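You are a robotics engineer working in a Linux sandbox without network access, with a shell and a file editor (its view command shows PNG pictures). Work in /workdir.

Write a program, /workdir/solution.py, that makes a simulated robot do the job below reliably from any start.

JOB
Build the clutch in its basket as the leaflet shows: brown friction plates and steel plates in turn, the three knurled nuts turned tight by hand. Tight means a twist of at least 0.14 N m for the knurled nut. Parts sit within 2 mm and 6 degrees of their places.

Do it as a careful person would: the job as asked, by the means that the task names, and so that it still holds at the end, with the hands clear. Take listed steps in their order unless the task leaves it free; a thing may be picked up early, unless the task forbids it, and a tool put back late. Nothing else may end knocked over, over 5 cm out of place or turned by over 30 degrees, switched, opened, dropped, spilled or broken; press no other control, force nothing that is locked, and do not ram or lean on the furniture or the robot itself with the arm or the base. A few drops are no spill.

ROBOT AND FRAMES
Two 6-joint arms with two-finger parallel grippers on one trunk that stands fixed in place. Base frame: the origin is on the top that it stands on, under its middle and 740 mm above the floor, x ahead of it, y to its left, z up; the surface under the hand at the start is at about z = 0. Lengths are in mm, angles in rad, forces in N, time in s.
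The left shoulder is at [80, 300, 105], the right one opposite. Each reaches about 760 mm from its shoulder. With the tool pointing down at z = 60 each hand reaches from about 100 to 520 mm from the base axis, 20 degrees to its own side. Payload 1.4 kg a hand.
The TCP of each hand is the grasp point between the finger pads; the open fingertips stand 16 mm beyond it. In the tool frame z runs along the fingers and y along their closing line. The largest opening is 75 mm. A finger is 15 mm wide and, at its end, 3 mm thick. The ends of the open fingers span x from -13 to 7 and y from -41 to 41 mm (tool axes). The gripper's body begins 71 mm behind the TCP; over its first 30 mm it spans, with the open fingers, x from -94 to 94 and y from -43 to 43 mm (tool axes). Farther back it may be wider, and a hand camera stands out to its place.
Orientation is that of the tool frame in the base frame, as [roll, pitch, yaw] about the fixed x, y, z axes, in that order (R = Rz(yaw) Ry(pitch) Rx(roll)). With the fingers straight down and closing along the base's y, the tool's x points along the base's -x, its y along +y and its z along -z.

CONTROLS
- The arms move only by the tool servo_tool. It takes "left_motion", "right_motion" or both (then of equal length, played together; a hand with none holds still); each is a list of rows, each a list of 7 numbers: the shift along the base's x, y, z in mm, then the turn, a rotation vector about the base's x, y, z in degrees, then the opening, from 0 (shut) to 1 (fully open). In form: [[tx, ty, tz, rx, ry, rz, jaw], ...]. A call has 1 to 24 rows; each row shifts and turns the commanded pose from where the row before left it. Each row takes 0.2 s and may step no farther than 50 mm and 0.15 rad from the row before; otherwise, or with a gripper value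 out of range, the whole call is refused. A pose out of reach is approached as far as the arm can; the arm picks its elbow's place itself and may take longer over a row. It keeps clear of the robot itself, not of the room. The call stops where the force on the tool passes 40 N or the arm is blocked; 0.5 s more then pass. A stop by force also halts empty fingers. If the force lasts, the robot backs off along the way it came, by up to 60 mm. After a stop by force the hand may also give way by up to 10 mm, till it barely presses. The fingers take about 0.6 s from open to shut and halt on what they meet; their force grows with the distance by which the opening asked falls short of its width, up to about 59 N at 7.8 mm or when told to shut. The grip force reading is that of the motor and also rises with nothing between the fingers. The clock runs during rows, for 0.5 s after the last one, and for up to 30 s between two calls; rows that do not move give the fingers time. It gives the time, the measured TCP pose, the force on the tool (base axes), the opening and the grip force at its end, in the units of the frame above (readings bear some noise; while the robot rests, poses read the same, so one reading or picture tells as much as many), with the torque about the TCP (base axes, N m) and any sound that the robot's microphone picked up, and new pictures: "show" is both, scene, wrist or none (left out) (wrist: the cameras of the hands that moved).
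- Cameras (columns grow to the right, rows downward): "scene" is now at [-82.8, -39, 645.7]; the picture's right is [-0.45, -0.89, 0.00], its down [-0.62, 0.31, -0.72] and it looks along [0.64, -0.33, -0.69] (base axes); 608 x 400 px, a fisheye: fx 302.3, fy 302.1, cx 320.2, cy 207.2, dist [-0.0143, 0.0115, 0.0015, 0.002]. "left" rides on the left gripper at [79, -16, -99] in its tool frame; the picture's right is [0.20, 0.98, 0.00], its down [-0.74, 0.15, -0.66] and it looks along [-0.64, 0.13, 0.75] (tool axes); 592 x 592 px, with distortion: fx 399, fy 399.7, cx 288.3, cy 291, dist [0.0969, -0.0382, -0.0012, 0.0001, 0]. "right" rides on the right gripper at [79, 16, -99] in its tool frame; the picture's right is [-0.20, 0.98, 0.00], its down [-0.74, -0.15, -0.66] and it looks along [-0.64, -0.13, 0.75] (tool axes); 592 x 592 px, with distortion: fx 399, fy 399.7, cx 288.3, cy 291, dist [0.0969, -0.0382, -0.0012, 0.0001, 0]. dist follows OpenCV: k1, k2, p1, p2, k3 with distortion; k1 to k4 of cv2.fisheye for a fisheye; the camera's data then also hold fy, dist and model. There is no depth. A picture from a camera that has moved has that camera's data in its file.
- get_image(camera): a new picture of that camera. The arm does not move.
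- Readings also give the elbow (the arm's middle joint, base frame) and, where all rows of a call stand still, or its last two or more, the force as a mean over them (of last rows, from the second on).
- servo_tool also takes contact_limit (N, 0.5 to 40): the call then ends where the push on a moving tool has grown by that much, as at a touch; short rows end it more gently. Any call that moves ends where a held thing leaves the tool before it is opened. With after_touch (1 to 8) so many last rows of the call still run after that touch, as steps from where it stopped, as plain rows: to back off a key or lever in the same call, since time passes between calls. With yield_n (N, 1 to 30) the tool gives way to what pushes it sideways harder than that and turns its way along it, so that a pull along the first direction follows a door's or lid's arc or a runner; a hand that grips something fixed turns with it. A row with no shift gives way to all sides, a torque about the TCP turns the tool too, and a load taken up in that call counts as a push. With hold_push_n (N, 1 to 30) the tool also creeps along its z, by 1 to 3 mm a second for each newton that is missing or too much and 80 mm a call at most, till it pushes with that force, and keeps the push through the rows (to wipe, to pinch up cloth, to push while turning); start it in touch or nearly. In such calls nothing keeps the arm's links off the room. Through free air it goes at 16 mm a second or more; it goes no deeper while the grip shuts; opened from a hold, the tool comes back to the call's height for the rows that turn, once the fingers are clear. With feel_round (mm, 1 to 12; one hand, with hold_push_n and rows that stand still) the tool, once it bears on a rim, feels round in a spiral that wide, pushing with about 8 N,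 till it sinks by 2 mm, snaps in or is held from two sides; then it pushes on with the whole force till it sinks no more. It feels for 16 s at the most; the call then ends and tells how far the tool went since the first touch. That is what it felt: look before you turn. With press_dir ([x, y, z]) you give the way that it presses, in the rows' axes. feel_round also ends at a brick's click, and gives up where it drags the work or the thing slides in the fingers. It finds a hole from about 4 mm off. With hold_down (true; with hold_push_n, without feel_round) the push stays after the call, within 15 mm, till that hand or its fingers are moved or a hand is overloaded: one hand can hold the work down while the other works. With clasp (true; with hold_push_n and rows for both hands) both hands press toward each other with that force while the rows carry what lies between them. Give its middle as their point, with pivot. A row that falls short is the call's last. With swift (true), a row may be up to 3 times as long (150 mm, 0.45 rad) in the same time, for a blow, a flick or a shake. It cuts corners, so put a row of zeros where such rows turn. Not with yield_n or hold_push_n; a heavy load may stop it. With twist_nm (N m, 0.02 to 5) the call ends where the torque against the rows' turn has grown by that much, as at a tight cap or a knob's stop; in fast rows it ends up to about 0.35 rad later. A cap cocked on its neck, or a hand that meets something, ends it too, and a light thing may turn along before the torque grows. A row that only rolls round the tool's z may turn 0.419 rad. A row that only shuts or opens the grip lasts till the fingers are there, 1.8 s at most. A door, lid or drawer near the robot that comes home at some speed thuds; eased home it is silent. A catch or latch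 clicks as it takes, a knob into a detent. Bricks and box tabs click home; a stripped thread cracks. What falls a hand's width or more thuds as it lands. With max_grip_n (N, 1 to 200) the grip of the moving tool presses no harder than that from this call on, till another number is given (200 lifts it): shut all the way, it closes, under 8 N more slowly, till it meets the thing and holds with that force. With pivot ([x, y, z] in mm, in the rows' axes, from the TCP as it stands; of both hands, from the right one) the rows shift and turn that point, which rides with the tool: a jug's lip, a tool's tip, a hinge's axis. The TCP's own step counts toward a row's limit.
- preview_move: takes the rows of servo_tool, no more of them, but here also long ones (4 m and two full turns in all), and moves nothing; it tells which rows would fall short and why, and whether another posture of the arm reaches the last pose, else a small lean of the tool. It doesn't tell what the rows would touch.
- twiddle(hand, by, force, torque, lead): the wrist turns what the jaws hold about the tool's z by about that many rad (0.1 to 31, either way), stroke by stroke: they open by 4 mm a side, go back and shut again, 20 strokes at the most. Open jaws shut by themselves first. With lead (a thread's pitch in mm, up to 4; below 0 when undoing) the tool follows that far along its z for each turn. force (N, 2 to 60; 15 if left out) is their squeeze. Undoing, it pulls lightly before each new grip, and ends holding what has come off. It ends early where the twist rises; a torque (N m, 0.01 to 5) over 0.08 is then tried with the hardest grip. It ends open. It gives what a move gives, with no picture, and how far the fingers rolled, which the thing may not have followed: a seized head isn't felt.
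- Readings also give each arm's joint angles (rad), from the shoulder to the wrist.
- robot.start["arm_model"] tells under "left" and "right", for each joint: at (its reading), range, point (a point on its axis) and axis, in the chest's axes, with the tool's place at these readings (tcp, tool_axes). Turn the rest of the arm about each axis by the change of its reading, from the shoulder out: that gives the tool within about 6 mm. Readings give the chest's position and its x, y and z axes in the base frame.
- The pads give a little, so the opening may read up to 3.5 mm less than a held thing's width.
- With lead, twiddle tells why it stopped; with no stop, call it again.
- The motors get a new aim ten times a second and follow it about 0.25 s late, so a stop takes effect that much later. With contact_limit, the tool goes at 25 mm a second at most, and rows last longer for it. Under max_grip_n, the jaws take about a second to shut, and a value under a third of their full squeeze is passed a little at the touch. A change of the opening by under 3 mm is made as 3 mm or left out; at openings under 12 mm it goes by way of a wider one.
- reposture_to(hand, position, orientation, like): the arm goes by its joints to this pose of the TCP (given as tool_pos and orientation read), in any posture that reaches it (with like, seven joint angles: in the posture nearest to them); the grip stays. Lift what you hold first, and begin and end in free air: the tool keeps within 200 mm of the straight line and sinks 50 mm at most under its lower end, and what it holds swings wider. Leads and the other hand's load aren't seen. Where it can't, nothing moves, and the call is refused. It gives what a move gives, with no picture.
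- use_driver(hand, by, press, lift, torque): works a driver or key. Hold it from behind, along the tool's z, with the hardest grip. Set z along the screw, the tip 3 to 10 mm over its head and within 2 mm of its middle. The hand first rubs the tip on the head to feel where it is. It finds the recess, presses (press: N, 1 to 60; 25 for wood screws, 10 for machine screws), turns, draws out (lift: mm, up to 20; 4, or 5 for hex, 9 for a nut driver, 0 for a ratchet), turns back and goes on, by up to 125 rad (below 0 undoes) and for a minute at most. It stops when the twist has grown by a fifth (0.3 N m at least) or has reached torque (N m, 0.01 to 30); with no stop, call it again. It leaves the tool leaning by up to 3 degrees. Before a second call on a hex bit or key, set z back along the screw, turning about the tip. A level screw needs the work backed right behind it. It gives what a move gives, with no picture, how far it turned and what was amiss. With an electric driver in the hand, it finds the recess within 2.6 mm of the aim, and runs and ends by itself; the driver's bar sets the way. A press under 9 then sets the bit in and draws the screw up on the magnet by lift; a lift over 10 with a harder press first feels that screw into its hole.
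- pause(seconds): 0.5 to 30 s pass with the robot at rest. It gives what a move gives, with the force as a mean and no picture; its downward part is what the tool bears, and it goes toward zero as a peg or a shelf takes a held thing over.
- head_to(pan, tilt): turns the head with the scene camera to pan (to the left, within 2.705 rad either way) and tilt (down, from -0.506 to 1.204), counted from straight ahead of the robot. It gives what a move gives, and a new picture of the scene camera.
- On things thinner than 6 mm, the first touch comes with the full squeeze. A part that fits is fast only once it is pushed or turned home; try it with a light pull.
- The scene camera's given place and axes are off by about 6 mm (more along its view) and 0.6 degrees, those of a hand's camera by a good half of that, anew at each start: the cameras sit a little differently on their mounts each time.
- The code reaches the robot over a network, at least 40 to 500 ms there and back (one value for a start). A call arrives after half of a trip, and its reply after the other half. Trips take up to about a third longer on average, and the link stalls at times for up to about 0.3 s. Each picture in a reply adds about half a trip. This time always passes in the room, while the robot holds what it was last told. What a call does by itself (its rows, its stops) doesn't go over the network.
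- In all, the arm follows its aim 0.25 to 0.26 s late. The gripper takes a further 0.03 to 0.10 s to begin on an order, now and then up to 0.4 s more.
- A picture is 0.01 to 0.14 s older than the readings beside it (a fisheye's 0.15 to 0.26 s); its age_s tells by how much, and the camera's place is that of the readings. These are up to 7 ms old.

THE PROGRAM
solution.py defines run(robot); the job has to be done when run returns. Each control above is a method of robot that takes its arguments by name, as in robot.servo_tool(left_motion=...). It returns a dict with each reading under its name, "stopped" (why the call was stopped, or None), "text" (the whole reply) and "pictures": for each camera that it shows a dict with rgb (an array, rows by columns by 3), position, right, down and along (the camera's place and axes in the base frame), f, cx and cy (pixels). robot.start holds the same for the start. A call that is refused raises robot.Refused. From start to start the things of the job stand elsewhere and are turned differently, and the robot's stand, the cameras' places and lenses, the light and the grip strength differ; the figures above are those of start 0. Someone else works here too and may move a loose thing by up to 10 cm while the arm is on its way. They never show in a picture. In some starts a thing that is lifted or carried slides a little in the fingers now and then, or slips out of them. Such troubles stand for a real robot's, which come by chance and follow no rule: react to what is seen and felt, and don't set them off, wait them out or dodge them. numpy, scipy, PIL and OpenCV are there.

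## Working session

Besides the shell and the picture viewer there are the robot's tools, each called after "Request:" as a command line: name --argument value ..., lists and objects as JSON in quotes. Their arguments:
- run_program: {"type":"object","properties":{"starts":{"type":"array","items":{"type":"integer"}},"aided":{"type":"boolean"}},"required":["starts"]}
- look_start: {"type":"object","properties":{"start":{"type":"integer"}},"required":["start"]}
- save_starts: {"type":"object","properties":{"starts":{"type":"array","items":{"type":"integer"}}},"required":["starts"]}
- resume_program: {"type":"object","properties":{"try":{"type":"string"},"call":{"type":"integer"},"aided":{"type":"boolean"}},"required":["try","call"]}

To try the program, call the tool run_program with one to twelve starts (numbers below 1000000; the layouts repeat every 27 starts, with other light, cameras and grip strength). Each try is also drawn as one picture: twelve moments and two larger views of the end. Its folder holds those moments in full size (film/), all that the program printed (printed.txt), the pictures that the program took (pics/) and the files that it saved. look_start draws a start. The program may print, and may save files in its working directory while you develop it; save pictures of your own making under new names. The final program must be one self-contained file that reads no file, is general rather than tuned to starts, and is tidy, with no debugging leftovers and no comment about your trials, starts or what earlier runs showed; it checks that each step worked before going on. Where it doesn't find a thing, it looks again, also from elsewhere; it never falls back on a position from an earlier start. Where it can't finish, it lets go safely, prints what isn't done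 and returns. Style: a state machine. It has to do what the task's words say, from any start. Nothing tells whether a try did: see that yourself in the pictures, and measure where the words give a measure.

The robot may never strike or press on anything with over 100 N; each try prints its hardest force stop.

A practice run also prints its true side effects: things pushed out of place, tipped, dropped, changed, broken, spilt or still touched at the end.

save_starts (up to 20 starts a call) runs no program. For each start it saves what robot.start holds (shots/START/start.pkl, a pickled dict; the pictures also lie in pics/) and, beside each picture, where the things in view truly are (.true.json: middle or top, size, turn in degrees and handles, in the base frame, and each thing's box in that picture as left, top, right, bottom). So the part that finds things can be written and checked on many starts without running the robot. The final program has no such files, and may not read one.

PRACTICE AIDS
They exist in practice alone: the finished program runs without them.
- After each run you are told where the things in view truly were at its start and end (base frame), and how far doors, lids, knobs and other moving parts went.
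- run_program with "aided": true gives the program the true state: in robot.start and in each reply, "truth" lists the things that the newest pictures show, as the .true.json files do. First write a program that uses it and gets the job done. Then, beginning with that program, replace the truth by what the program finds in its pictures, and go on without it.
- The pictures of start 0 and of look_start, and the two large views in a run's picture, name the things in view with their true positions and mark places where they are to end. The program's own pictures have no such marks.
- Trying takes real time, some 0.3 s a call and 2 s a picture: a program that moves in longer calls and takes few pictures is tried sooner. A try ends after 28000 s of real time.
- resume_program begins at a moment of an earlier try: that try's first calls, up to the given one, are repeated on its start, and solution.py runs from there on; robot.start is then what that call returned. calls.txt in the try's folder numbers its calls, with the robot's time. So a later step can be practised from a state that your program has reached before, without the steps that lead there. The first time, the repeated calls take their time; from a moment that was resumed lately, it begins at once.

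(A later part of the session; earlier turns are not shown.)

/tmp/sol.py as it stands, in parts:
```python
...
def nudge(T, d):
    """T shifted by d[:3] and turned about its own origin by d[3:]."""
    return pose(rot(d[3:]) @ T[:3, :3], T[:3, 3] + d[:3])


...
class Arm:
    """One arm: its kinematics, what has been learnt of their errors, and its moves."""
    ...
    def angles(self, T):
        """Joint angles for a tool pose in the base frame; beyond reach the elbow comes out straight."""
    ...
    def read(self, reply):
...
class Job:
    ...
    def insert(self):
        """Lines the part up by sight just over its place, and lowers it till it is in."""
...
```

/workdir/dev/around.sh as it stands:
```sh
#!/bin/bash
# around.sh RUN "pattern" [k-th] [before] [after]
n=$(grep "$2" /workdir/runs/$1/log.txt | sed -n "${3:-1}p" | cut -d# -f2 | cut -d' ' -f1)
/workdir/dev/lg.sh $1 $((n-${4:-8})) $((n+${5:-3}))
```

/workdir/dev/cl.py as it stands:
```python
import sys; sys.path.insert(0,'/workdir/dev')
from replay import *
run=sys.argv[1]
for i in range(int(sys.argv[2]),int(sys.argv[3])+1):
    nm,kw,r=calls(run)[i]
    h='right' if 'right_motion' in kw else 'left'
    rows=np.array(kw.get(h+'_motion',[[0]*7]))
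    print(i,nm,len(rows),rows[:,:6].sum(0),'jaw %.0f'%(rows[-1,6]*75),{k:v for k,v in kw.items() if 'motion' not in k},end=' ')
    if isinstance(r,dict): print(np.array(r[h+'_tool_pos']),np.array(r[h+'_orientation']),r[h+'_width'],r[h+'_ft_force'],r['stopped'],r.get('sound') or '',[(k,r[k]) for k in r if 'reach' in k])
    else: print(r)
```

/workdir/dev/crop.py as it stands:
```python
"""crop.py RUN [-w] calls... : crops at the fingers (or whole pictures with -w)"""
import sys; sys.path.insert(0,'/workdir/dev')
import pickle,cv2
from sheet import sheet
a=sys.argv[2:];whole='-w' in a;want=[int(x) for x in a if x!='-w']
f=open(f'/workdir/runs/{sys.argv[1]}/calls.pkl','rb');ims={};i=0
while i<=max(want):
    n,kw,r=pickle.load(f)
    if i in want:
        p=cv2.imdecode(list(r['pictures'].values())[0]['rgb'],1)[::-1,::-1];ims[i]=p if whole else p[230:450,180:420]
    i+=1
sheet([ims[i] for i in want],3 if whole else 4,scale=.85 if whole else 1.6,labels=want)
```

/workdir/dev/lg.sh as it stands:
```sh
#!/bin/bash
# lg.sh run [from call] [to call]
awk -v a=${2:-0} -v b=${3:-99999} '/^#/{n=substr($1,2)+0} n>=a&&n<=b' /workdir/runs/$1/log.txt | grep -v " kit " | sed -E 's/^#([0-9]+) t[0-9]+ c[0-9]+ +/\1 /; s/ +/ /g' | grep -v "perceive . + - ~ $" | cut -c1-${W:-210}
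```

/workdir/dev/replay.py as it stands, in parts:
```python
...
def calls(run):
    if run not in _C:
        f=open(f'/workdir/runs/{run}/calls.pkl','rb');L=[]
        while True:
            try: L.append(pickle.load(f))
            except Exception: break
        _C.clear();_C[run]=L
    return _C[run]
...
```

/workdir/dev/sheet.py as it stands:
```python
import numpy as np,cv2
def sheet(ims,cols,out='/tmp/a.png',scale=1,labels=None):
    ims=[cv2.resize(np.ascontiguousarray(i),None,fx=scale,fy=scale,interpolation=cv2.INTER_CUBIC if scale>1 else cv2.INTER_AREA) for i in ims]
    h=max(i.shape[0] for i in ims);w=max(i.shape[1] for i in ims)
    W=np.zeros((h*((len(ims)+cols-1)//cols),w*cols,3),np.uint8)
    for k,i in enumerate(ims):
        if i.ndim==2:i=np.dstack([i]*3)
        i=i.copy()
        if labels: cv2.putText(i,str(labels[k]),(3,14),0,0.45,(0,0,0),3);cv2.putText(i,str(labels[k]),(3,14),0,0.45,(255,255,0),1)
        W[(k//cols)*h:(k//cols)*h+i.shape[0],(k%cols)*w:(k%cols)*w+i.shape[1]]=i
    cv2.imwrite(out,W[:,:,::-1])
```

```bash
cd /workdir && W=175 dev/around.sh 017_start63 "no way to take" 1 14 1; W=175 dev/around.sh 017_start63 "retainer does not go" 1 8 0;  W=175 dev/around.sh 017_start62 "not taken its" 1 8 12
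```

```text
495 CUT stopped in row 12 (right hand): the torque grew by the amount asked; the commanded pose is now the measured one
496 stroke [94.38 18. 0.08] deg 170 True tw -0.04 [-0.9 0. -0.6] [-1.1 2.9 -1.0|-1.6 1.0 -55.8]
497 nut_height 93.9 -> 93.7 0.49 (-13.0,23.0,100.7 t1 y-1) TRUE none turn -0.4
497 == tighten 
500 CUT stopped in row 7 (right hand): the torque grew by the amount asked; the commanded pose is now the measured one
501 stroke [93.66 44. 0.22] deg 17 True tw -0.04 [0.7 1.1 0.8] [0.4 -2.1 0.9|-1.5 0.4 -47.0]
502 == choose todo1
502 == inspect nut(101.1,-178.4,10.5 t96 y-60)s2.3TRUE none 
502 plan nut(101.1,-178.4,10.5 t96 y-60)s2.3 None
504 plan nut(101.2,-177.8,10.9 t101 y-60)s2.2 r cost 108.0 slant 105 w20 held [-4.43 0. 10.78] q [-0.22 0.15 2.22 0.44 1.15 0.74] -> spot (-10.0,-430.0,9.8 t90 y-90)
506 plan nut(100.4,-176.5,10.1 t92 y-61)s2.1 None
508 plan nut(100.7,-176.3,9.9 t90 y-77)s2.2 None
508 == make_room nut(100.7,-176.3,9.9 t90 y-77)s2.2TRUE(100.0,-176.0,10.0 t90 y32 z[-4.0, 24.0]) 
508 !! TROUBLE there is no way to take the knurled nut
508 == recover 
508 == choose todo1
508 == inspect nut(100.7,-176.3,9.9 t90 y-77)s2.2TRUE(100.0,-176.0,10.0 t90 y32 z[-4.0, 24.0]) 
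508 plan nut(100.7,-176.3,9.9 t90 y-77)s2.2 None
311 weigh True 0.51 [-0.1 0.2 0.0|0.4 -1.7 -0.0] part (27.9,1.3,106.5 t2 y38) w18.6 F [0.3 0.5 1.1] TRUE(28.0,2.0,105.0 t5 y-3 z[102.0, 109.0])
313 weigh True 0.49 [0.1 -0.0 0.1|0.1 1.5 -0.0] part (26.1,0.2,92.6 t1 y38) w18.6 F [1.6 1.5 5.1] TRUE(27.0,1.0,92.0 t4 y-3 z[89.0, 95.0])
316 weigh True 0.46 [-0.1 0.0 -0.0|0.5 -1.1 -0.0] part (26.5,0.5,103.8 t1 y38) w18.6 F [1.1 2. 1.5] TRUE(27.0,1.0,103.0 t5 y-3 z[100.0, 106.0])
318 weigh True 0.46 [0.1 -0.2 0.1|-1.2 1.8 0.1] part (25.8,-0.9,92.6 t2 y38) w18.6 F [0. 1.4 3.2] TRUE(26.0,0.0,92.0 t4 y-3 z[89.0, 95.0])
319 !! TROUBLE the spring retainer does not go into its place
319 == recover 
455 weigh True 0.64 [0.1 0.1 0.0|-0.7 -3.0 0.0] part (-13.9,23.2,111.1 t3 y93) w18.4 F [1. 0.7 0.4] TRUE none
457 weigh True 0.66 [-0.0 -0.1 -0.1|0.7 3.1 -0.1] part (-12.0,21.6,107.7 t3 y92) w18.4 F [1.1 1.2 2.2] TRUE none
457 == start_thread 
461 weigh True 0.61 [-0.0 0.2 0.0|-0.0 0.2 0.0] part (-11.6,23.3,113.8 t2 y-68) w18.4 F [-0.3 0.1 -0.9] TRUE none
461 !! TROUBLE the nut has not taken its thread
461 == recover 
463 weigh True 0.62 [-0.0 -0.0 -0.0|0.1 0.0 -0.0] part (-11.5,23.3,123.3 t2 y-68) w18.4 F [-1.1 -1.6 -1.8] TRUE none
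463 == carry 
464 == insert 
465 weigh True 0.62 [0.1 -0.0 0.0|0.1 -3.3 -0.0] part (-11.2,22.9,120.0 t3 y91) w18.4 F [1.1 0.8 0.6] TRUE none
467 weigh True 0.64 [0.0 -0.1 -0.1|-0.1 -0.1 0.0] part (-12.3,23.8,113.7 t1 y92) w18.4 F [-0.6 -0.6 0.6] TRUE none
469 weigh True 0.65 [-0.0 -0.0 -0.0|0.2 1.3 -0.0] part (-12.5,24.4,104.7 t1 y92) w18.4 F [ 0.5 0.2 -0.9] TRUE none
472 weigh True 0.63 [0.0 -0.0 -0.0|0.4 -0.2 -0.0] part (-14.0,22.7,111.1 t1 y92) w18.4 F [0.2 1.1 0.9] TRUE none
```

```bash
cd /workdir && W=175 dev/around.sh 017_start69 "did not get round" 1 7 3; W=175 dev/around.sh 017_start69 "cannot reach" 1 16 4;  W=175 dev/around.sh 017_start69 "no place" 1 10 1
```

```text
274 == grasp spr(203.0,322.4,13.9 t1 y0)s2.2TRUE(203.6,321.0,14.0 t0 y-63 z[0.0, 28.0]) 
279 !! TROUBLE the fingers did not get round the spring
279 == recover 
280 CUT row 3 (row 3: joint 4 at its end (1 is at the shoulder); short by 9.0 mm and 0.0 rad)
280 == choose todo7
280 == inspect spr(203.0,322.4,13.9 t1 y0)s2.2TRUE(202.9,320.3,14.0 t0 y-60 z[0.0, 28.0]) 
280 plan spr(203.0,322.4,13.9 t1 y0)s2.2 r cost 4.5 slant 15 w17 held [ 3.65 0. 20. ] q [1.04 1.13 0.42 1.29 1.55 0.02] -> seat (-13.3,-22.8,74.5 t0 y-81)
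282 == grasp spr(202.2,320.8,13.8 t0 y0)s2.2TRUE(202.9,320.3,14.0 t0 y-60 z[0.0, 28.0]) 
349 weigh True 0.52 [-0.1 0.2 -0.0|0.4 -2.4 0.1] part (-14.0,-24.4,105.2 t3 y38) w18.8 F [-0.2 -0.3 -0.1] TRUE(-17.0,-26.9,112.0 t8 y-1 z[108.0, 116.0])
351 weigh True 0.47 [0.0 -0.0 -0.0|0.3 0.3 0.1] part (-13.7,-22.9,97.7 t1 y39) w18.8 F [4.7 3. 6. ] TRUE(-16.3,-24.7,105.0 t11 y0 z[100.0, 110.0])
354 weigh True 0.47 [0.0 -0.3 -0.1|-0.1 1.4 -0.0] part (-12.7,-23.1,105.1 t1 y39) w18.8 F [-1.3 -1.1 -1.1] TRUE(-14.8,-24.7,112.0 t10 y-1 z[108.0, 117.0])
356 weigh True 0.45 [0.0 0.3 0.0|0.6 -1.3 0.1] part (-12.9,-23.3,97.6 t2 y39) w18.8 F [1.9 0.7 4.6] TRUE(-15.6,-25.5,105.0 t9 y0 z[101.0, 109.0])
359 weigh True 0.48 [0.0 0.2 0.0|-0.1 -0.3 -0.0] part (-14.3,-24.1,105.0 t1 y38) w18.8 F [-2. -0.8 -0.7] TRUE(-16.3,-26.2,112.0 t10 y-1 z[108.0, 117.0])
361 weigh True 0.48 [0.1 -0.1 0.0|0.1 2.0 0.0] part (-14.7,-24.3,97.9 t2 y39) w18.8 F [2.3 1.8 5.9] TRUE(-17.0,-25.5,105.0 t10 y0 z[101.0, 110.0])
364 weigh True 0.48 [-0.7 -0.2 -0.6|1.4 -41.5 1.0] part (-11.3,-22.1,107.4 t42 y36) w18.8 F [-0.5 -0.1 0.6] TRUE(-14.8,-24.7,114.0 t8 y0 z[110.0, 118.0])
364 !! TROUBLE the right arm cannot reach that far
364 == recover 
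366 weigh True 0.52 [0.1 -0.2 -0.0|-0.0 -1.4 -0.0] part (-11.6,-21.5,113.2 t44 y37) w18.8 F [1.1 0.4 0.3] TRUE(-14.8,-23.3,120.0 t7 y-1 z[116.0, 124.0])
366 == carry 
366 !! TROUBLE there is no place for the spring retainer
366 == recover 
367 weigh True 0.54 [0.0 0.0 -0.0|0.1 0.1 0.1] part (-11.6,-21.5,113.3 t44 y37) w18.8 F [ 1.9 1.5 -0.3] TRUE(-14.8,-23.3,120.0 t7 y-1 z[116.0, 124.0])
367 == carry 
367 !! TROUBLE there is no place for the spring retainer
367 == recover 
368 weigh True 0.54 [0.0 0.0 -0.0|0.1 0.1 0.1] part (-11.6,-21.5,113.3 t44 y37) w18.8 F [1.2 1.9 0.1] TRUE(-14.8,-23.3,120.0 t7 y-1 z[116.0, 124.0])
368 == carry 
368 !! TROUBLE there is no place for the spring retainer
368 == recover 
356 weigh True 0.45 [0.0 0.3 0.0|0.6 -1.3 0.1] part (-12.9,-23.3,97.6 t2 y39) w18.8 F [1.9 0.7 4.6] TRUE(-15.6,-25.5,105.0 t9 y0 z[101.0, 109.0])
359 weigh True 0.48 [0.0 0.2 0.0|-0.1 -0.3 -0.0] part (-14.3,-24.1,105.0 t1 y38) w18.8 F [-2. -0.8 -0.7] TRUE(-16.3,-26.2,112.0 t10 y-1 z[108.0, 117.0])
361 weigh True 0.48 [0.1 -0.1 0.0|0.1 2.0 0.0] part (-14.7,-24.3,97.9 t2 y39) w18.8 F [2.3 1.8 5.9] TRUE(-17.0,-25.5,105.0 t10 y0 z[101.0, 110.0])
364 weigh True 0.48 [-0.7 -0.2 -0.6|1.4 -41.5 1.0] part (-11.3,-22.1,107.4 t42 y36) w18.8 F [-0.5 -0.1 0.6] TRUE(-14.8,-24.7,114.0 t8 y0 z[110.0, 118.0])
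364 !! TROUBLE the right arm cannot reach that far
364 == recover 
366 weigh True 0.52 [0.1 -0.2 -0.0|-0.0 -1.4 -0.0] part (-11.6,-21.5,113.2 t44 y37) w18.8 F [1.1 0.4 0.3] TRUE(-14.8,-23.3,120.0 t7 y-1 z[116.0, 124.0])
366 == carry 
366 !! TROUBLE there is no place for the spring retainer
366 == recover 
367 weigh True 0.54 [0.0 0.0 -0.0|0.1 0.1 0.1] part (-11.6,-21.5,113.3 t44 y37) w18.8 F [ 1.9 1.5 -0.3] TRUE(-14.8,-23.3,120.0 t7 y-1 z[116.0, 124.0])
367 == carry 
367 !! TROUBLE there is no place for the spring retainer
367 == recover 
```

```bash
cd /workdir && W=175 dev/around.sh 017_start77 "did not get through" 1 14 22 | grep -v "search\|choose"; 
```

```text
123 weigh True 0.59 [0.2 -0.1 0.1|3.7 -2.7 2.3] part (14.1,-180.4,54.6 t36 y-24) w24.8 F [ 0.3 0.3 -1.4] 
123 == carry 
124 == put_down 
125 weigh True 0.55 [-0.0 -0.1 -0.1|0.5 0.3 0.3] part (48.5,-390.3,49.5 t1 y-95) w24.8 F [-0.2 0.2 -0.4] 
127 grip 35 -> 34.9 tool (48.7,-395.6,19.4 t147 y88)
129 == inspect S(30.3,-165.2,12.7 t0 y20)s2.0 
129 plan S(30.3,-165.2,12.7 t0 y20)s2.0 r cost 1.9 slant 0 w16 held [ 0.5 43. 15.3] q [ 0.04 0.22 1.97 0.93 1.61 -0.26] -> seat (0.0,0.0,60.5 t0 y-0)
131 == grasp S(30.2,-164.9,13.0 t0 y20)s2.1 
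134 grip 0 -> 14.8 tool (46.3,-204.9,25.8 t180 y-160)
136 weigh True 0.57 [-0.6 0.0 0.3|-0.5 0.0 0.2] part (30.0,-164.8,52.8 t1 y20) w14.8 F [ 0. 0.2 -1.1] 
136 == carry 
137 CUT stopped in row 4 (right hand): the held thing left the tool; the commanded pose is now the measured one
137 !! TROUBLE the right arm did not get through: stopped in row 4 (right hand): the held thing left the tool; the commanded pose is now the measured one
137 == recover 
139 perceive r + S(53.6,-175.7,7.7 t8 y20)s1.4 nut(189.2,-201.1,7.0 t0 y0)s1.1 - ~ 
145 perceive r + F(32.0,294.9,19.3 t1 y41)s0.6 - ~ 
147 perceive r + - ~ PP(-6.3,-277.5,18.6 t10 y118)s1.3
147 == inspect S(53.4,-175.7,8.6 t9 y20)s1.4 
147 plan S(53.4,-175.7,8.6 t9 y20)s1.4 r cost 1.9 slant 0 w16 held [ 0.5 43. 15.3] q [-0.07 0.38 1.82 1.07 1.61 0.15] -> seat (0.0,0.0,60.5 t0 y-0)
149 == grasp S(53.4,-175.8,8.1 t9 y20)s2.0 
152 grip 0 -> 14.8 tool (48.5,-218.4,21.1 t171 y170)
154 weigh True 0.61 [0.3 -0.2 -0.1|-0.3 0.2 -0.3] part (52.5,-176.0,49.0 t9 y-10) w14.8 F [ 0.3 -0.4 -1.7] 
154 == carry 
155 == insert 
156 weigh True 0.61 [-0.1 0.2 0.2|0.1 -0.2 0.1] part (-1.0,-2.2,113.6 t0 y-0) w14.8 F [-1.9 -0.7 -2.5] 
158 weigh True 0.60 [0.1 0.0 -0.1|0.0 0.0 0.1] part (-0.0,-0.9,68.3 t1 y-0) w14.8 F [ 0.1 -0.2 -0.4] 
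```

```bash
cd /workdir && W=175 dev/lg.sh 017_start69 336 349; python dev/cl.py 017_start69 275 280 | cut -c1-190; W=175 dev/around.sh 017_start77 "no way to take" 1 6 1 | grep -v "search\|choose"; W=175 dev/around.sh 017_start77 "missed the spring" 1 8 3 | grep -v "search\|choose"; python dev/crop.py 017_start69 342 344 349 366
```

```text
337 perceive r + - ~ ret(137.0,162.3,14.1 t2 y-0)s1.1
337 == grasp ret(137.0,162.3,14.1 t2 y-0)s1.1TRUE(135.1,164.8,22.0 t0 y-90 z[20.0, 24.0]) 
343 grip 0 -> 18.8 tool (138.2,161.9,28.8 t174 y131)
345 weigh True 0.51 [-0.2 -0.6 -0.3|1.0 -1.5 0.2] part (134.8,162.4,52.2 t7 y-49) w18.8 F [2.6 2.3 0.9] TRUE(131.5,165.5,59.0 t3 y-88 z[57.0, 62.0])
345 == carry 
346 == insert 
347 weigh True 0.54 [0.0 -0.4 -0.1|1.2 -4.4 0.3] part (-10.0,-20.8,111.6 t5 y39) w18.8 F [-0.2 1. -0.2] TRUE(-13.4,-23.3,119.0 t4 y0 z[116.0, 122.0])
349 weigh True 0.52 [-0.1 0.2 -0.0|0.4 -2.4 0.1] part (-14.0,-24.4,105.2 t3 y38) w18.8 F [-0.2 -0.3 -0.1] TRUE(-17.0,-26.9,112.0 t8 y-1 z[108.0, 116.0])
275 servo_tool 3 [  0.47   1.49 -26.04  -2.65   0.98   0.01] jaw 26 {} [333.3 169.7  62.1] [-3.03 -0.04 -0.03] 25.5 [4.9, 9.5, 1.4] None  []
276 servo_tool 1 [-2.66 -5.54 -2.03 -1.58  0.55  0.08] jaw 26 {} [329.1 160.9  56.4] [-3.07 -0.03 -0.03] 25.5 [-3.1, -7.4, -1.3] None  []
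277 servo_tool 3 [  0.05   0.13 -17.73  -1.48   0.79   0.02] jaw 26 {} [329.9 162.5  39.8] [-3.08 -0.01 -0.03] 25.5 [-3.9, -8.0, -3.2] None  []
278 servo_tool 1 [-0.57 -0.84  1.23 -0.25  0.14  0.09] jaw 26 {} [330.4 163.3  41.2] [-3.08 -0.01 -0.02] 25.5 [-4.9, -8.7, -2.5] None  []
279 servo_tool 1 [-0.86 -1.35  0.01 -0.48  0.25  0.03] jaw 26 {} [325.9 156.4  37.1] [-3.11 -0.   -0.02] 25.5 [3.7, 8.7, 1.0] None  []
280 servo_tool 6 [-0.65 -1.33 45.02  3.47 -1.71 -0.  ] jaw 26 {} [326.6 157.   51.2] [-3.09 -0.01 -0.02] 25.5 [3.1, 7.4, 0.3] None  [('right hand out of reach, approached as far as the arm c
172 perceive l + ret(134.7,215.0,22.0 t1 y-0)s1.7 - ~ F(30.1,305.1,14.3 t2 y42)s2.1
172 plan F(30.1,305.1,14.3 t2 y42)s2.1 None
172 == make_room F(30.1,305.1,14.3 t2 y42)s2.1 
172 plan F(30.1,305.1,14.3 t2 y42)s2.1 None
172 !! TROUBLE there is no way to take the friction plate
172 == recover 
172 == inspect F(30.1,305.1,14.3 t2 y42)s2.1 
172 plan F(30.1,305.1,14.3 t2 y42)s2.1 None
265 == grasp spr(256.8,359.7,13.9 t1 y-0)s2.3 
270 grip 0 -> 0.0 tool (255.6,360.2,34.9 t164 y176)
271 grip 26 -> 25.9 tool (255.2,360.3,34.8 t164 y176)
271 !! TROUBLE the fingers missed the spring
271 == recover 
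272 == inspect spr(256.8,359.7,13.9 t1 y-0)s2.3 
272 plan spr(256.8,359.7,13.9 t1 y-0)s2.3 l cost 10.0 slant 15 w17 held [ 3.65 0. 20. ] q [0.08 0.75 1.12 0.99 1.64 0.34] -> seat (-13.2,22.9,74.5 t0 y-60)
274 perceive l + - spr(256.8,359.7,13.9 t1 y-0)s2.3 ~ Traceback (most recent call last):
  File "/workdir/dev/crop.py", line 10, in <module>
    p=cv2.imdecode(list(r['pictures'].values())[0]['rgb'],1)[::-1,::-1];ims[i]=p if whole else p[230:450,180:420]
                   ~~~~~~~~~~~~~~~~~~~~~~~~~~~~^^^
IndexError: list index out of range
```

```bash
cd /workdir && cat > /tmp/d.py <<'E'
import sys; sys.path.insert(0,'/workdir/dev')
from replay import *
import matplotlib; matplotlib.use('Agg'); import matplotlib.pyplot as plt
E
python /tmp/d.py 2>&1 | tail -1
cat > /tmp/d.py <<'E'
import sys; sys.path.insert(0,'/workdir/dev')
from replay import *
np.set_printoptions(precision=1,suppress=True,linewidth=170)
def series(run):
    C=calls(run)
    class RB: start=C[0][2]
    arm=Arm(RB,'right');aim=arm.reading;out=[]
    for i,(nm,kw,r) in enumerate(C):
        if nm!='servo_tool' or 'right_motion' not in kw or not isinstance(r,dict): continue
        qs=[arm.angles(aim)]
        for row in kw['right_motion']: aim=nudge(aim,np.r_[row[:3],radians(row[3:6])]);qs.append(arm.angles(aim))
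        q0=arm.q;arm.read(r)
        cut=r['stopped'] or any('out of reach' in k for k in r)
        out.append((i,np.array(qs),q0,arm.q,cut,kw))
        if cut: aim=arm.reading
    return out
if __name__=='__main__':
    for i,qs,q0,q,cut,kw in series(sys.argv[1]):
        if int(sys.argv[2])<=i<=int(sys.argv[3]): print(i,len(qs)-1,'q2 %.2f'%q[2],'cmd d',1000*(qs[-1]-qs[0]),'moved',1000*(q-q0),'err',1000*(q-qs[-1]),'CUT' if cut else '')
E
cp /tmp/d.py dev/joints.py; python dev/joints.py 017_start69 270 290
```

```text
ModuleNotFoundError: No module named 'matplotlib'
270 4 q2 1.33 cmd d [  -0.7    1.  -158.2  157.2    0.    -0.7] moved [  -2.1   -0.7 -145.1  142.7    0.4   -2.1] err [ -3.6  -2.2 -12.1   9.9  -3.4  -5. ] 
271 1 q2 1.33 cmd d [0. 0. 0. 0. 0. 0.] moved [ 0.7  0.8 -2.3  1.5  0.   0.7] err [ -2.9  -1.4 -14.4  11.4  -3.4  -4.3] 
272 24 q2 0.61 cmd d [  834.    482.5  -717.8    98.1   -20.7 -2290. ] moved [  828.9   489.5  -716.9    98.3   -23.7 -2288.2] err [ -7.9   5.6 -13.4  11.5  -6.4  -2.4] 
273 3 q2 0.53 cmd d [  72.2  110.   -61.7    3.8   -2.7 -199.5] moved [  72.   114.5  -75.2    9.3   -0.9 -204.7] err [ -8.1  10.  -26.9  17.   -4.6  -7.6] 
274 1 q2 0.53 cmd d [0. 0. 0. 0. 0. 0.] moved [ 2.2  0.2 -0.4  0.2  0.   0.2] err [ -5.9  10.2 -27.3  17.2  -4.6  -7.4] 
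275 3 q2 0.46 cmd d [  2.1  88.  -70.6  31.6   5.2   1.5] moved [  2.5  86.5 -77.8   0.2   2.5   4.6] err [ -5.5   8.7 -34.5 -14.2  -7.2  -4.3] 
276 1 q2 0.51 cmd d [ 1.   6.1 -7.1 29.9  3.4 -0.6] moved [  2.3 -16.5  49.6   8.3   8.1   0.8] err [ -4.2 -13.9  22.2 -35.9  -2.5  -3. ] 
277 3 q2 0.48 cmd d [ -0.4  48.  -25.    6.3  -1.1  -0.7] moved [ -1.6  44.3 -22.4  -1.   -4.8  -2. ] err [ -5.4 -17.6  24.8 -43.2  -6.2  -4.2] 
278 1 q2 0.48 cmd d [  0.1   8.7 -22.7  19.1  -0.3  -1.5] moved [-0.  -3.3  1.7 -4.2  0.6 -1.1] err [ -5.6 -29.6  49.3 -66.4  -5.4  -3.8] 
279 1 q2 0.53 cmd d [  0.2  14.6 -29.9  24.7  -0.3  -0.3] moved [  2.8 -17.7  47.7   1.8   2.7   2. ] err [ -3.  -62.  126.9 -89.3  -2.4  -1.6] 
280 6 q2 0.53 cmd d [  0.1 -90.6   0.1  23.    0.3   0.1] moved [ -1.6 -28.2  -0.1   4.   -2.6  -3.7] err [  -4.8    0.5  126.8 -108.2   -5.3   -5.4] CUT
281 16 q2 0.60 cmd d [ -76.   -18.7 -116.1 -183.5   -5.3 2025.4] moved [ -80.3 -117.3   71.  -278.6  -30.3 2013.2] err [ -4.3 -98.6 187.1 -95.1 -25.  -12.2] 
282 1 q2 0.62 cmd d [0. 0. 0. 0. 0. 0.] moved [-3.8 -3.6 12.8 -8.2 -0.9  0.1] err [  -8.2 -102.2  199.9 -103.2  -25.9  -12.1] 
283 3 q2 0.67 cmd d [  1.8   9.  101.5 -78.3  16.    1.9] moved [  2.5  27.6  53.2 -50.8  13.3   4.3] err [ -7.5 -83.7 151.5 -75.7 -28.6  -9.7] 
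284 1 q2 0.62 cmd d [   4.    57.4 -107.3   53.8   13.4    3.6] moved [ -0.4  25.1 -46.4  19.3  16.3   6.2] err [ -11.9 -115.9  212.5 -110.2  -25.7   -7.1] 
285 1 q2 0.59 cmd d [  4.3  46.8 -89.1  47.3   2.4  -0.6] moved [  5.7  20.9 -35.1  18.3   1.8  -3. ] err [ -10.4 -141.8  266.5 -139.2  -26.2   -9.6] 
286 3 q2 0.59 cmd d [  0.2  54.9 -44.2  13.9   0.4   0.8] moved [  0.8  36.   -0.7 -10.3   1.9   0.9] err [  -9.8 -160.7  309.9 -163.4  -24.7   -9.5] 
287 1 q2 0.57 cmd d [ -0.   15.1 -36.8  20.8  -0.    0.9] moved [ -1.    6.1 -13.   10.9  -2.4  -0.9] err [ -10.8 -169.7  333.8 -173.3  -27.1  -11.3] 
288 1 q2 0.56 cmd d [  0.6 -28.9  55.  -28.9   1.6   1.5] moved [ 0.5  0.7 -9.2  7.6  2.2  0.5] err [ -10.9 -140.1  269.6 -136.8  -26.4  -12.3] 
289 1 q2 0.56 cmd d [0. 0. 0. 0. 0. 0.] moved [ 0.1  1.4 -5.7  2.2 -1.9  0.1] err [ -10.8 -138.7  263.9 -134.5  -28.4  -12.2] 
290 6 q2 0.55 cmd d [   0.3 -106.3   36.7    1.4    0.8    0. ] moved [  2.7 -82.6 -11.9  29.5   5.2   0.3] err [  -8.3 -115.   215.4 -106.3  -23.9  -11.9] 
```

```bash
cd /workdir; wc -l src/*.py; cat src/a_geometry.py src/b_shapes.py
```

```text
   105 src/a_geometry.py
   271 src/b_shapes.py
   213 src/c_vision.py
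   186 src/d_arm.py
   412 src/e_plan.py
   277 src/f_find.py
   314 src/g_world.py
   491 src/h_job.py
  2269 total
"""Builds the clutch in its basket: plates, pressure plate, bearing, pin, springs, retainers and nuts.

Everything is reckoned in the frame of the work fixture: the origin on the table under the basket,
x toward the racks, z up. Edge models of the fixture and of the parts are fitted to the pictures;
the fits on the fixture also correct the arms' readings. A state machine finds each part, clears it,
takes it, lines it up over its place by sight, sets it and checks it.
"""
from dataclasses import dataclass, field
from itertools import product

import cv2
import numpy as np
from numpy import cos, pi, radians, sin
from numpy.linalg import inv, norm
from scipy.spatial import ConvexHull, cKDTree

# ---------------------------------------------------------------- geometry

UP = np.array([0.0, 0.0, 1.0])
DOWN = np.diag([-1.0, 1.0, -1.0])


def unit(v):
    v = np.asarray(v, float)
    return v / (norm(v, axis=-1, keepdims=True) + 1e-12)


def rx(a):
    return np.array([[1, 0, 0], [0, cos(a), -sin(a)], [0, sin(a), cos(a)]])


def ry(a):
    return np.array([[cos(a), 0, sin(a)], [0, 1, 0], [-sin(a), 0, cos(a)]])


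def rz(a):
    return np.array([[cos(a), -sin(a), 0], [sin(a), cos(a), 0], [0, 0, 1]])


def rot(v):
    return cv2.Rodrigues(np.array(v, float))[0]


def rotvec(R):
    v = np.array([R[2, 1] - R[1, 2], R[0, 2] - R[2, 0], R[1, 0] - R[0, 1]]) / 2
    c = (np.trace(R) - 1) / 2
    if c < -0.99:
        return cv2.Rodrigues(np.array(R, float))[0].ravel()
    return v * np.arctan2(norm(v), c) / norm(v) if norm(v) > 1e-9 else v


def swing(a, b):
    """The shortest turn that takes direction a to direction b."""
    a, b = unit(a), unit(b)
    axis = np.cross(a, b)
    if norm(axis) < 1e-6 and a @ b < 0:
        return rot(pi * unit(np.cross(a, [0.6, 0.8, 0.01])))
    return rot(unit(axis) * np.arctan2(norm(axis), a @ b))


def pose(R=None, p=(0, 0, 0)):
    T = np.eye(4)
    T[:3, 3] = p
    if R is not None:
        T[:3, :3] = R
    return T


def apply(T, points):
    return np.asarray(points, float) @ T[:3, :3].T + T[:3, 3]


def nudge(T, d):
    """T shifted by d[:3] and turned about its own origin by d[3:]."""
    return pose(rot(d[3:]) @ T[:3, :3], T[:3, 3] + d[:3])


def gap(A, B):
    """The nudge that takes A to B."""
    return np.r_[B[:3, 3] - A[:3, 3], rotvec(B[:3, :3] @ A[:3, :3].T)]


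def lifted(T, height):
    return pose(None, height * UP) @ T


def tilt(T):
    """Degrees between a thing's axis and the vertical."""
    return np.degrees(np.arccos(np.clip(T[2, 2], -1, 1)))


def spread(xy, z, lean, yaw):
    """A pose's covariance from its standard deviations in mm and degrees."""
    return np.diag(np.r_[xy, xy, z, radians([lean, lean, yaw])] ** 2)


def box(xs, ys, zs):
    """Corners of a box; the first four go round its face at zs[0]."""
    round_about = ((0, 0), (1, 0), (1, 1), (0, 1))
    return np.array([(xs[i], ys[j], z) for z in zs for i, j in round_about], float)


def faces(corners):
    return np.unique(ConvexHull(corners).equations.round(3), axis=0)


# ---------------------------------------------------------------- models of the things

class Shape:
    """A solid of turned profiles and convex blocks, with points along the edges that show."""

    def __init__(self, step=1.5):
        self.step = step
        self.points, self.tangents = np.zeros((0, 3)), np.zeros((0, 3))
        self.cones, self.blocks, self.corners, self.skins = [], [], [], {}

    def edge(self, points, tangents):
        self.points = np.vstack([self.points, points])
        self.tangents = np.vstack([self.tangents, tangents])
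        return self

    def circle(self, r, z, at=(0, 0), arc=(0, 360)):
        first, last = radians(arc)
        n = max(4, int(max(r, 3) * (last - first) / self.step))
        a = first + (np.arange(n) + 0.5) * (last - first) / n
        return self.edge(np.c_[at[0] + r * cos(a), at[1] + r * sin(a), 0 * a + z], np.c_[-sin(a), cos(a), 0 * a])

    def line(self, a, b):
        a, b = np.array(a, float), np.array(b, float)
        n = max(1, int(norm(b - a) / self.step + 0.37))
        return self.edge(a + np.outer((np.arange(n) + 0.5) / n, b - a), np.tile(unit(b - a), (n, 1)))

    def lathe(self, profile, rims, at=(0, 0), sides=True):
        """A profile of (r, z) turned about the vertical; rims lists the profile's points that show as edges."""
        for k in rims:
            self.circle(*profile[k], at)
        self.cones += [(*at, *a, *b, sides) for a, b in zip(profile, profile[1:])]
        return self

    def block(self, corners, edges=(), turn=0):
        corners = np.array(corners, float) @ rz(radians(turn)).T
        self.corners.append(corners)
        self.blocks.append(faces(corners))
        for path in edges:
            for a, b in zip(path, path[1:]):
                self.line(corners[a], corners[b])
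        return self

    def outline(self, eye):
        """Edge points and tangents, with the flanks of the turned solids as they show from the eye."""
        points, tangents = [self.points], [self.tangents]
        for x, y, r0, z0, r1, z1, sides in self.cones:
            if not sides or z1 - z0 < 1.4:
                continue
            e = eye[:2] - (x, y)
            k = (r0 + (r1 - r0) * (eye[2] - z0) / (z1 - z0)) / (norm(e) + 1e-9)
            if abs(k) >= 1:
                continue
            n = max(1, int((z1 - z0) / self.step + 0.37))
            for a in np.arctan2(e[1], e[0]) + np.array([-1, 1]) * np.arccos(k):
                low, high = (np.array([x + r * cos(a), y + r * sin(a), z]) for r, z in ((r0 + .02, z0), (r1 + .02, z1)))
                points.append(low + np.outer((np.arange(n) + 0.5) / n, high - low))
                tangents.append(np.tile(unit(high - low), (n, 1)))
        return np.vstack(points), np.vstack(tangents)

    def hides(self, eye, P, grow=-0.15):
        """Which of the points P the solid hides from the eye."""
        length = norm(eye - P, axis=1)
        D = (eye - P) / length[:, None]
        hidden = np.zeros(len(P), bool)
        with np.errstate(all='ignore'):
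            for x, y, r0, z0, r1, z1, _ in self.cones:
                X, Y = P[:, 0] - x, P[:, 1] - y
                if abs(z1 - z0) < 1e-3:
                    t = (z0 - P[:, 2]) / D[:, 2]
                    r = np.hypot(X + t * D[:, 0], Y + t * D[:, 1])
                    hidden |= (t > 0.5) & (t < length) & (r > min(r0, r1)) & (r < max(r0, r1))
                    continue
                slope = (r1 - r0) / (z1 - z0)
                r, w = r0 + slope * (P[:, 2] - z0), slope * D[:, 2]
                a, b = D[:, 0] ** 2 + D[:, 1] ** 2 - w * w, X * D[:, 0] + Y * D[:, 1] - r * w
                root = np.sqrt(b * b - a * (X * X + Y * Y - r * r))
                for t in ((root - b) / a, (-root - b) / a):
                    z = P[:, 2] + t * D[:, 2]
                    hidden |= (t > 0.5) & (t < length) & (z > min(z0, z1)) & (z < max(z0, z1))
            for planes in self.blocks:
                d = planes[:, :3] @ D.T
                t = (grow - planes[:, :3] @ P.T - planes[:, 3:]) / np.where(np.abs(d) < 1e-9, 1e-9, d)
                hidden |= np.maximum(np.where(d < 0, t, 0).max(0), 0) < np.minimum(np.where(d < 0, 1e9, t).min(0), length)
        return hidden

    def skin(self, step):
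        """Points all over the surface, about a step apart."""
        if step not in self.skins:
            points = []
            for x, y, r0, z0, r1, z1, _ in self.cones:
                for t in np.linspace(0, 1, int(np.hypot(r1 - r0, z1 - z0) / step) + 2):
                    r = r0 + t * (r1 - r0)
                    a = np.linspace(0, 2 * pi, int(2 * pi * r / step) + 6, endpoint=False)
                    points.append(np.c_[x + r * cos(a), y + r * sin(a), 0 * a + z0 + t * (z1 - z0)])
            for corners in self.corners:
                for a, b, c in corners[ConvexHull(corners).simplices]:
                    n = int(max(norm(a - b), norm(b - c), norm(c - a)) / step) + 2
                    s, t = (g.ravel() for g in np.meshgrid(*[np.linspace(0, 1, n)] * 2))
                    points.append((a + np.outer(s, b - a) + np.outer(t, c - a))[s + t < 1.0001])
            points = np.vstack(points)
            self.skins[step] = points[np.unique((points / (0.6 * step)).round(), axis=0, return_index=True)[1]]
        return self.skins[step]

    def size(self):
        """Centre and radius of a ball round the solid."""
        if 'ball' not in self.skins:
            points = self.skin(8)
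            centre = (points.min(0) + points.max(0)) / 2
            self.skins['ball'] = centre, norm(points - centre, axis=1).max() + 2
        return self.skins['ball']


POSTS = [rz(k * 2 * pi / 3) @ [26.45, 0, 0] for k in range(3)]
HUB_TOP, STUD_TOP, STACK_FLOOR = 57.45, 102.0, 36.5
PITCH = 1.0                     # of the studs' thread


def base_shape():
    s = Shape().block(box((-67.85, 67.85), (-67.85, 67.85), (7, 0)), [(0, 1, 2, 3, 0)])
    for at in product((-60.4, 60.4), repeat=2):
        s.circle(4.2, 7.3, at)
    return s


def basket_shape():
    s = Shape().lathe([(63.5, 7), (63.5, 19), (58, 19), (58, 24), (0, 24)], (), sides=False)
    s.lathe([(51, 35.5), (51, STACK_FLOOR), (34.1, STACK_FLOOR), (34.1, 54.5), (32, HUB_TOP), (0, HUB_TOP)],
            (1, 3, 4), sides=False)
    levels = ((52.5, 8.93, 24), (57.55, 8.93, 24), (52.5, 8.93, 57.8), (57.55, 8.93, 57.8),
              (55.15, 14.65, 62), (57.55, 14.65, 62))
    for k, side in product(range(6), (1, -1)):
        corners = []
        for r, half_slot, z in levels:
            a = pi / 6 - np.arcsin(half_slot / r)
            corners += [(r, 0, z), (r * cos(a), side * r * sin(a), z)]
        s.block(corners, [(1, 5, 9, 11, 7, 3), (4, 5, 7), (8, 9), (10, 11)], 60 * k)
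    spline = [(r, y, z) for z in (STACK_FLOOR, 53.75) for r in (33.1, 37.8) for y in (-4.5, 4.5)]
    spline += [(r, y, HUB_TOP) for r in (33.5, 31.5) for y in (-0.6, 0.6)]
    for k in range(12):
        s.block(spline, [(2, 6, 8), (3, 7, 9), (6, 7), (2, 3)], 15 + 30 * k)
    for post in POSTS:
        s.lathe([(5, HUB_TOP), (5, 86.5), (3, 88.5), (3, 101.3), (2.3, STUD_TOP), (0, STUD_TOP)], (0, 1, 4), post[:2])
    return s


def stand_shape():
    s = Shape(2).lathe([(24, 0), (24, 3), (0, 3)], (1,)).circle(3, 3.2)
    for k in range(3):
        s.block(box((20, 55), (-3, 3), (12, 0)), [(0, 1, 2, 3, 0), (1, 5), (2, 6)], 120 * k)
    return s


def rack_shape():
    s = Shape(3).block(box((-22, 22), (-150, 150), (12, 0)), [(0, 1, 2, 3, 0)])
    for at in product((-16, 16), (-144, 144)):
        s.circle(2.7, 12.2, at)
    return s


def friction_shape():
    s = Shape().lathe([(51, -1.5), (51, 1.5), (38.5, 1.5), (38.5, -1.5), (51, -1.5)], ())
    s.circle(50.3, 1.5).circle(39, 1.5)
    for k in range(6):
        s.block(box((50.4, 57.5), (-7.75, 7.75), (1.5, -1.5)), [(0, 1, 2, 3)], 30 + 60 * k)
    for k in range(24):
        R = rz(radians(15 * k + 0.9))
        s.line(R @ [39, 0, 1.5], R @ [50.3, 0, 1.5])
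    return s


def steel_shape():
    s = Shape().lathe([(51, -1), (51, 1), (38.5, 1), (38.5, -1), (51, -1)], (0, 1))
    tooth = [(r, y, z) for z in (1, -1) for r, y in ((38.3, 3.65), (35, 3.25), (35, -3.25), (38.3, -3.65))]
    for k in range(12):
        s.circle(38.5, 1, arc=(30 * k + 5.4, 30 * k + 24.6)).block(tooth, [(0, 1, 2, 3)], 30 * k)
    return s


def pressure_shape():
    s = Shape().lathe([(0, -10), (51, -10), (51, -4), (15.7, -4), (15.7, 10), (14.3, 10), (13.3, 9), (13.3, 5), (0, 5)],
                      (1, 2, 3, 4, 5))
    for post in POSTS:
        s.circle(5.55, -4, post[:2])
    return s


def finger_shape(width):
    sections = ((16, -5, 7, 0, 2.8), (-10.5, -27.6, 6.6, 0.7, 7.7), (-35, -50.1, 6.9, 2.4, 17.6), (-71, -94, 7, 0, 18))
    s = Shape(1)
    for side in (1, -1):
        rings = [box((x0, x1), side * (width / 2 + np.array([y0, y1])), (z,)) for z, x0, x1, y0, y1 in sections]
        for k, edges in enumerate(([(4, 0, 1, 2, 6)], [(0, 4), (2, 6)], [])):
            s.block(np.vstack(rings[k:k + 2]), edges)
    return s


def turned(profile, rims):
    return Shape(0.8).lathe(profile, rims)


@dataclass(eq=False)
class Kind:
    """A kind of part. Its origin is its middle, its z the axis that points up once it is built in."""
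    name: str
    count: int
    shape: Shape
    radius: float
    half: float                 # half of its height
    colour: str
    bites: tuple                # how far below its top the fingertips reach, best first
    waist: tuple = None         # radius and middle height of the band that the fingers hold
    fold: int = 0               # degrees after which it looks the same again; 0 if it is round
    either_way: bool = True     # the same when upside down


FRICTION = Kind('friction plate', 4, friction_shape(), 51, 1.5, 'brown', (5.5, 2.6), fold=60)
STEEL = Kind('steel plate', 3, steel_shape(), 51, 1, 'metal', (5, 1.7), fold=30)
PRESSURE = Kind('pressure plate', 1, pressure_shape(), 51, 10, 'metal', (10, 7), (15.7, 4), 120, False)
BEARING = Kind('release bearing', 1, turned(
    [(4.9, -5), (12.3, -5), (13, -4.4), (13, 4.4), (12.9, 5), (10.6, 5), (7.3, 5), (4.9, 5), (4.9, -5)], (0, 1, 4, 5, 6, 7))
    .circle(10.6, -5).circle(7.3, -5), 13, 5, 'metal', (5.5, 7.5, 3.8), (13, 0))
PIN = Kind('lifter pin', 1, turned(
    [(0, -10.25), (4.55, -10.25), (4.55, -1.25), (7.5, -1.25), (7.5, 9.2), (6, 10.25), (0, 10.25)], (1, 3, 5)),
    7.5, 10.25, 'grey', (9, 6), (7.5, 4), either_way=False)
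SPRING = Kind('spring', 3, turned(
    [(5.7, -14), (8.25, -14), (8.1, -13), (8.1, 13), (8.4, 14), (5.7, 14), (5.7, -14)], (0, 1, 4, 5)),
    8.5, 14, 'red', (11, 7), (8.5, 5))
RETAINER = Kind('spring retainer', 3, turned(
    [(4.05, -2), (9.3, -2), (9.8, -1.6), (9.8, 1.6), (9.95, 2), (4.05, 2), (3.3, 0.8), (3.3, -0.8), (4.05, -2)], (0, 1, 4, 5)),
    10, 2, 'grey', (6.5, 3.6), (10, 0))
NUT = Kind('knurled nut', 3, turned(
    [(3, -7), (6.1, -7), (6.1, -3.4), (9.4, -3.4), (9.85, -2.8), (9.85, 6.4), (9.6, 7), (3, 7), (3, -7)], (0, 1, 2, 3, 6, 7)),
    10, 7, 'yellow', (9.5, 6), (10, 2), either_way=False)
PLATES = (FRICTION, STEEL, PRESSURE)
SMALL = (BEARING, PIN, SPRING, RETAINER, NUT)

BASE, BASKET, STAND, RACK = base_shape(), basket_shape(), stand_shape(), rack_shape()
STANDS = list(product((-110, 30), (-305, -165, 165, 305)))
FIXED = ([(BASE, pose())] + [(STAND, pose(None, (x, y, 0))) for x, y in STANDS]
         + [(RACK, pose(None, (135, y, 0))) for y in (-240, 240)])
POCKETS = {NUT: [(135, -y, 10) for y in (115, 165, 215)], RETAINER: [(135, y, 20) for y in (115, 165, 215)]}

# The bench that the fixture is screwed to, and what stands on it.
BENCH = np.array([(-360, -700), (420, 700)])
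WALL = Shape().block(box((415, 440), (-760, 760), (0, 500)))
BINS = Shape().block(box((226, 405), (-625, -398), (0, 78)))
LEAFLET = Shape(5).block([(x, y, z) for x, z in ((0, 0), (134, 265), (193, 0)) for y in (-210, 210)], [(0, 1, 3, 2, 0)])
POLE = Shape().lathe([(52, 0), (52, 12), (32, 12), (32, 620), (0, 620)], ())
ARM_PLATE = Shape().block(box((-38, 38), (-104, 104), (0, 5)))
ARM_FOOT = Shape().lathe([(45, 0), (45, 110), (0, 110)], ())
ARM_COLUMN = Shape().lathe([(45, 0), (45, 70), (68, 140), (68, 420), (0, 420)], ())


@dataclass(eq=False)
class Part:
    kind: Kind
    T: np.ndarray
    sure: float = 0.0           # pixels to a millimetre in the best picture that its model has fitted
    view: np.ndarray = None     # the camera's pose in the last picture that showed it
    score: float = 0.0          # how well its model fitted there
    built: bool = False
    tries: int = 0              # how often something has gone wrong with it
    balked: bool = False        # it would not go into its place as it was held
    moves: int = 0              # how often it has been put down
    barred: list = field(default_factory=list)   # tool poses that have failed on it

    @property
    def p(self):
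        return self.T[:3, 3]
```

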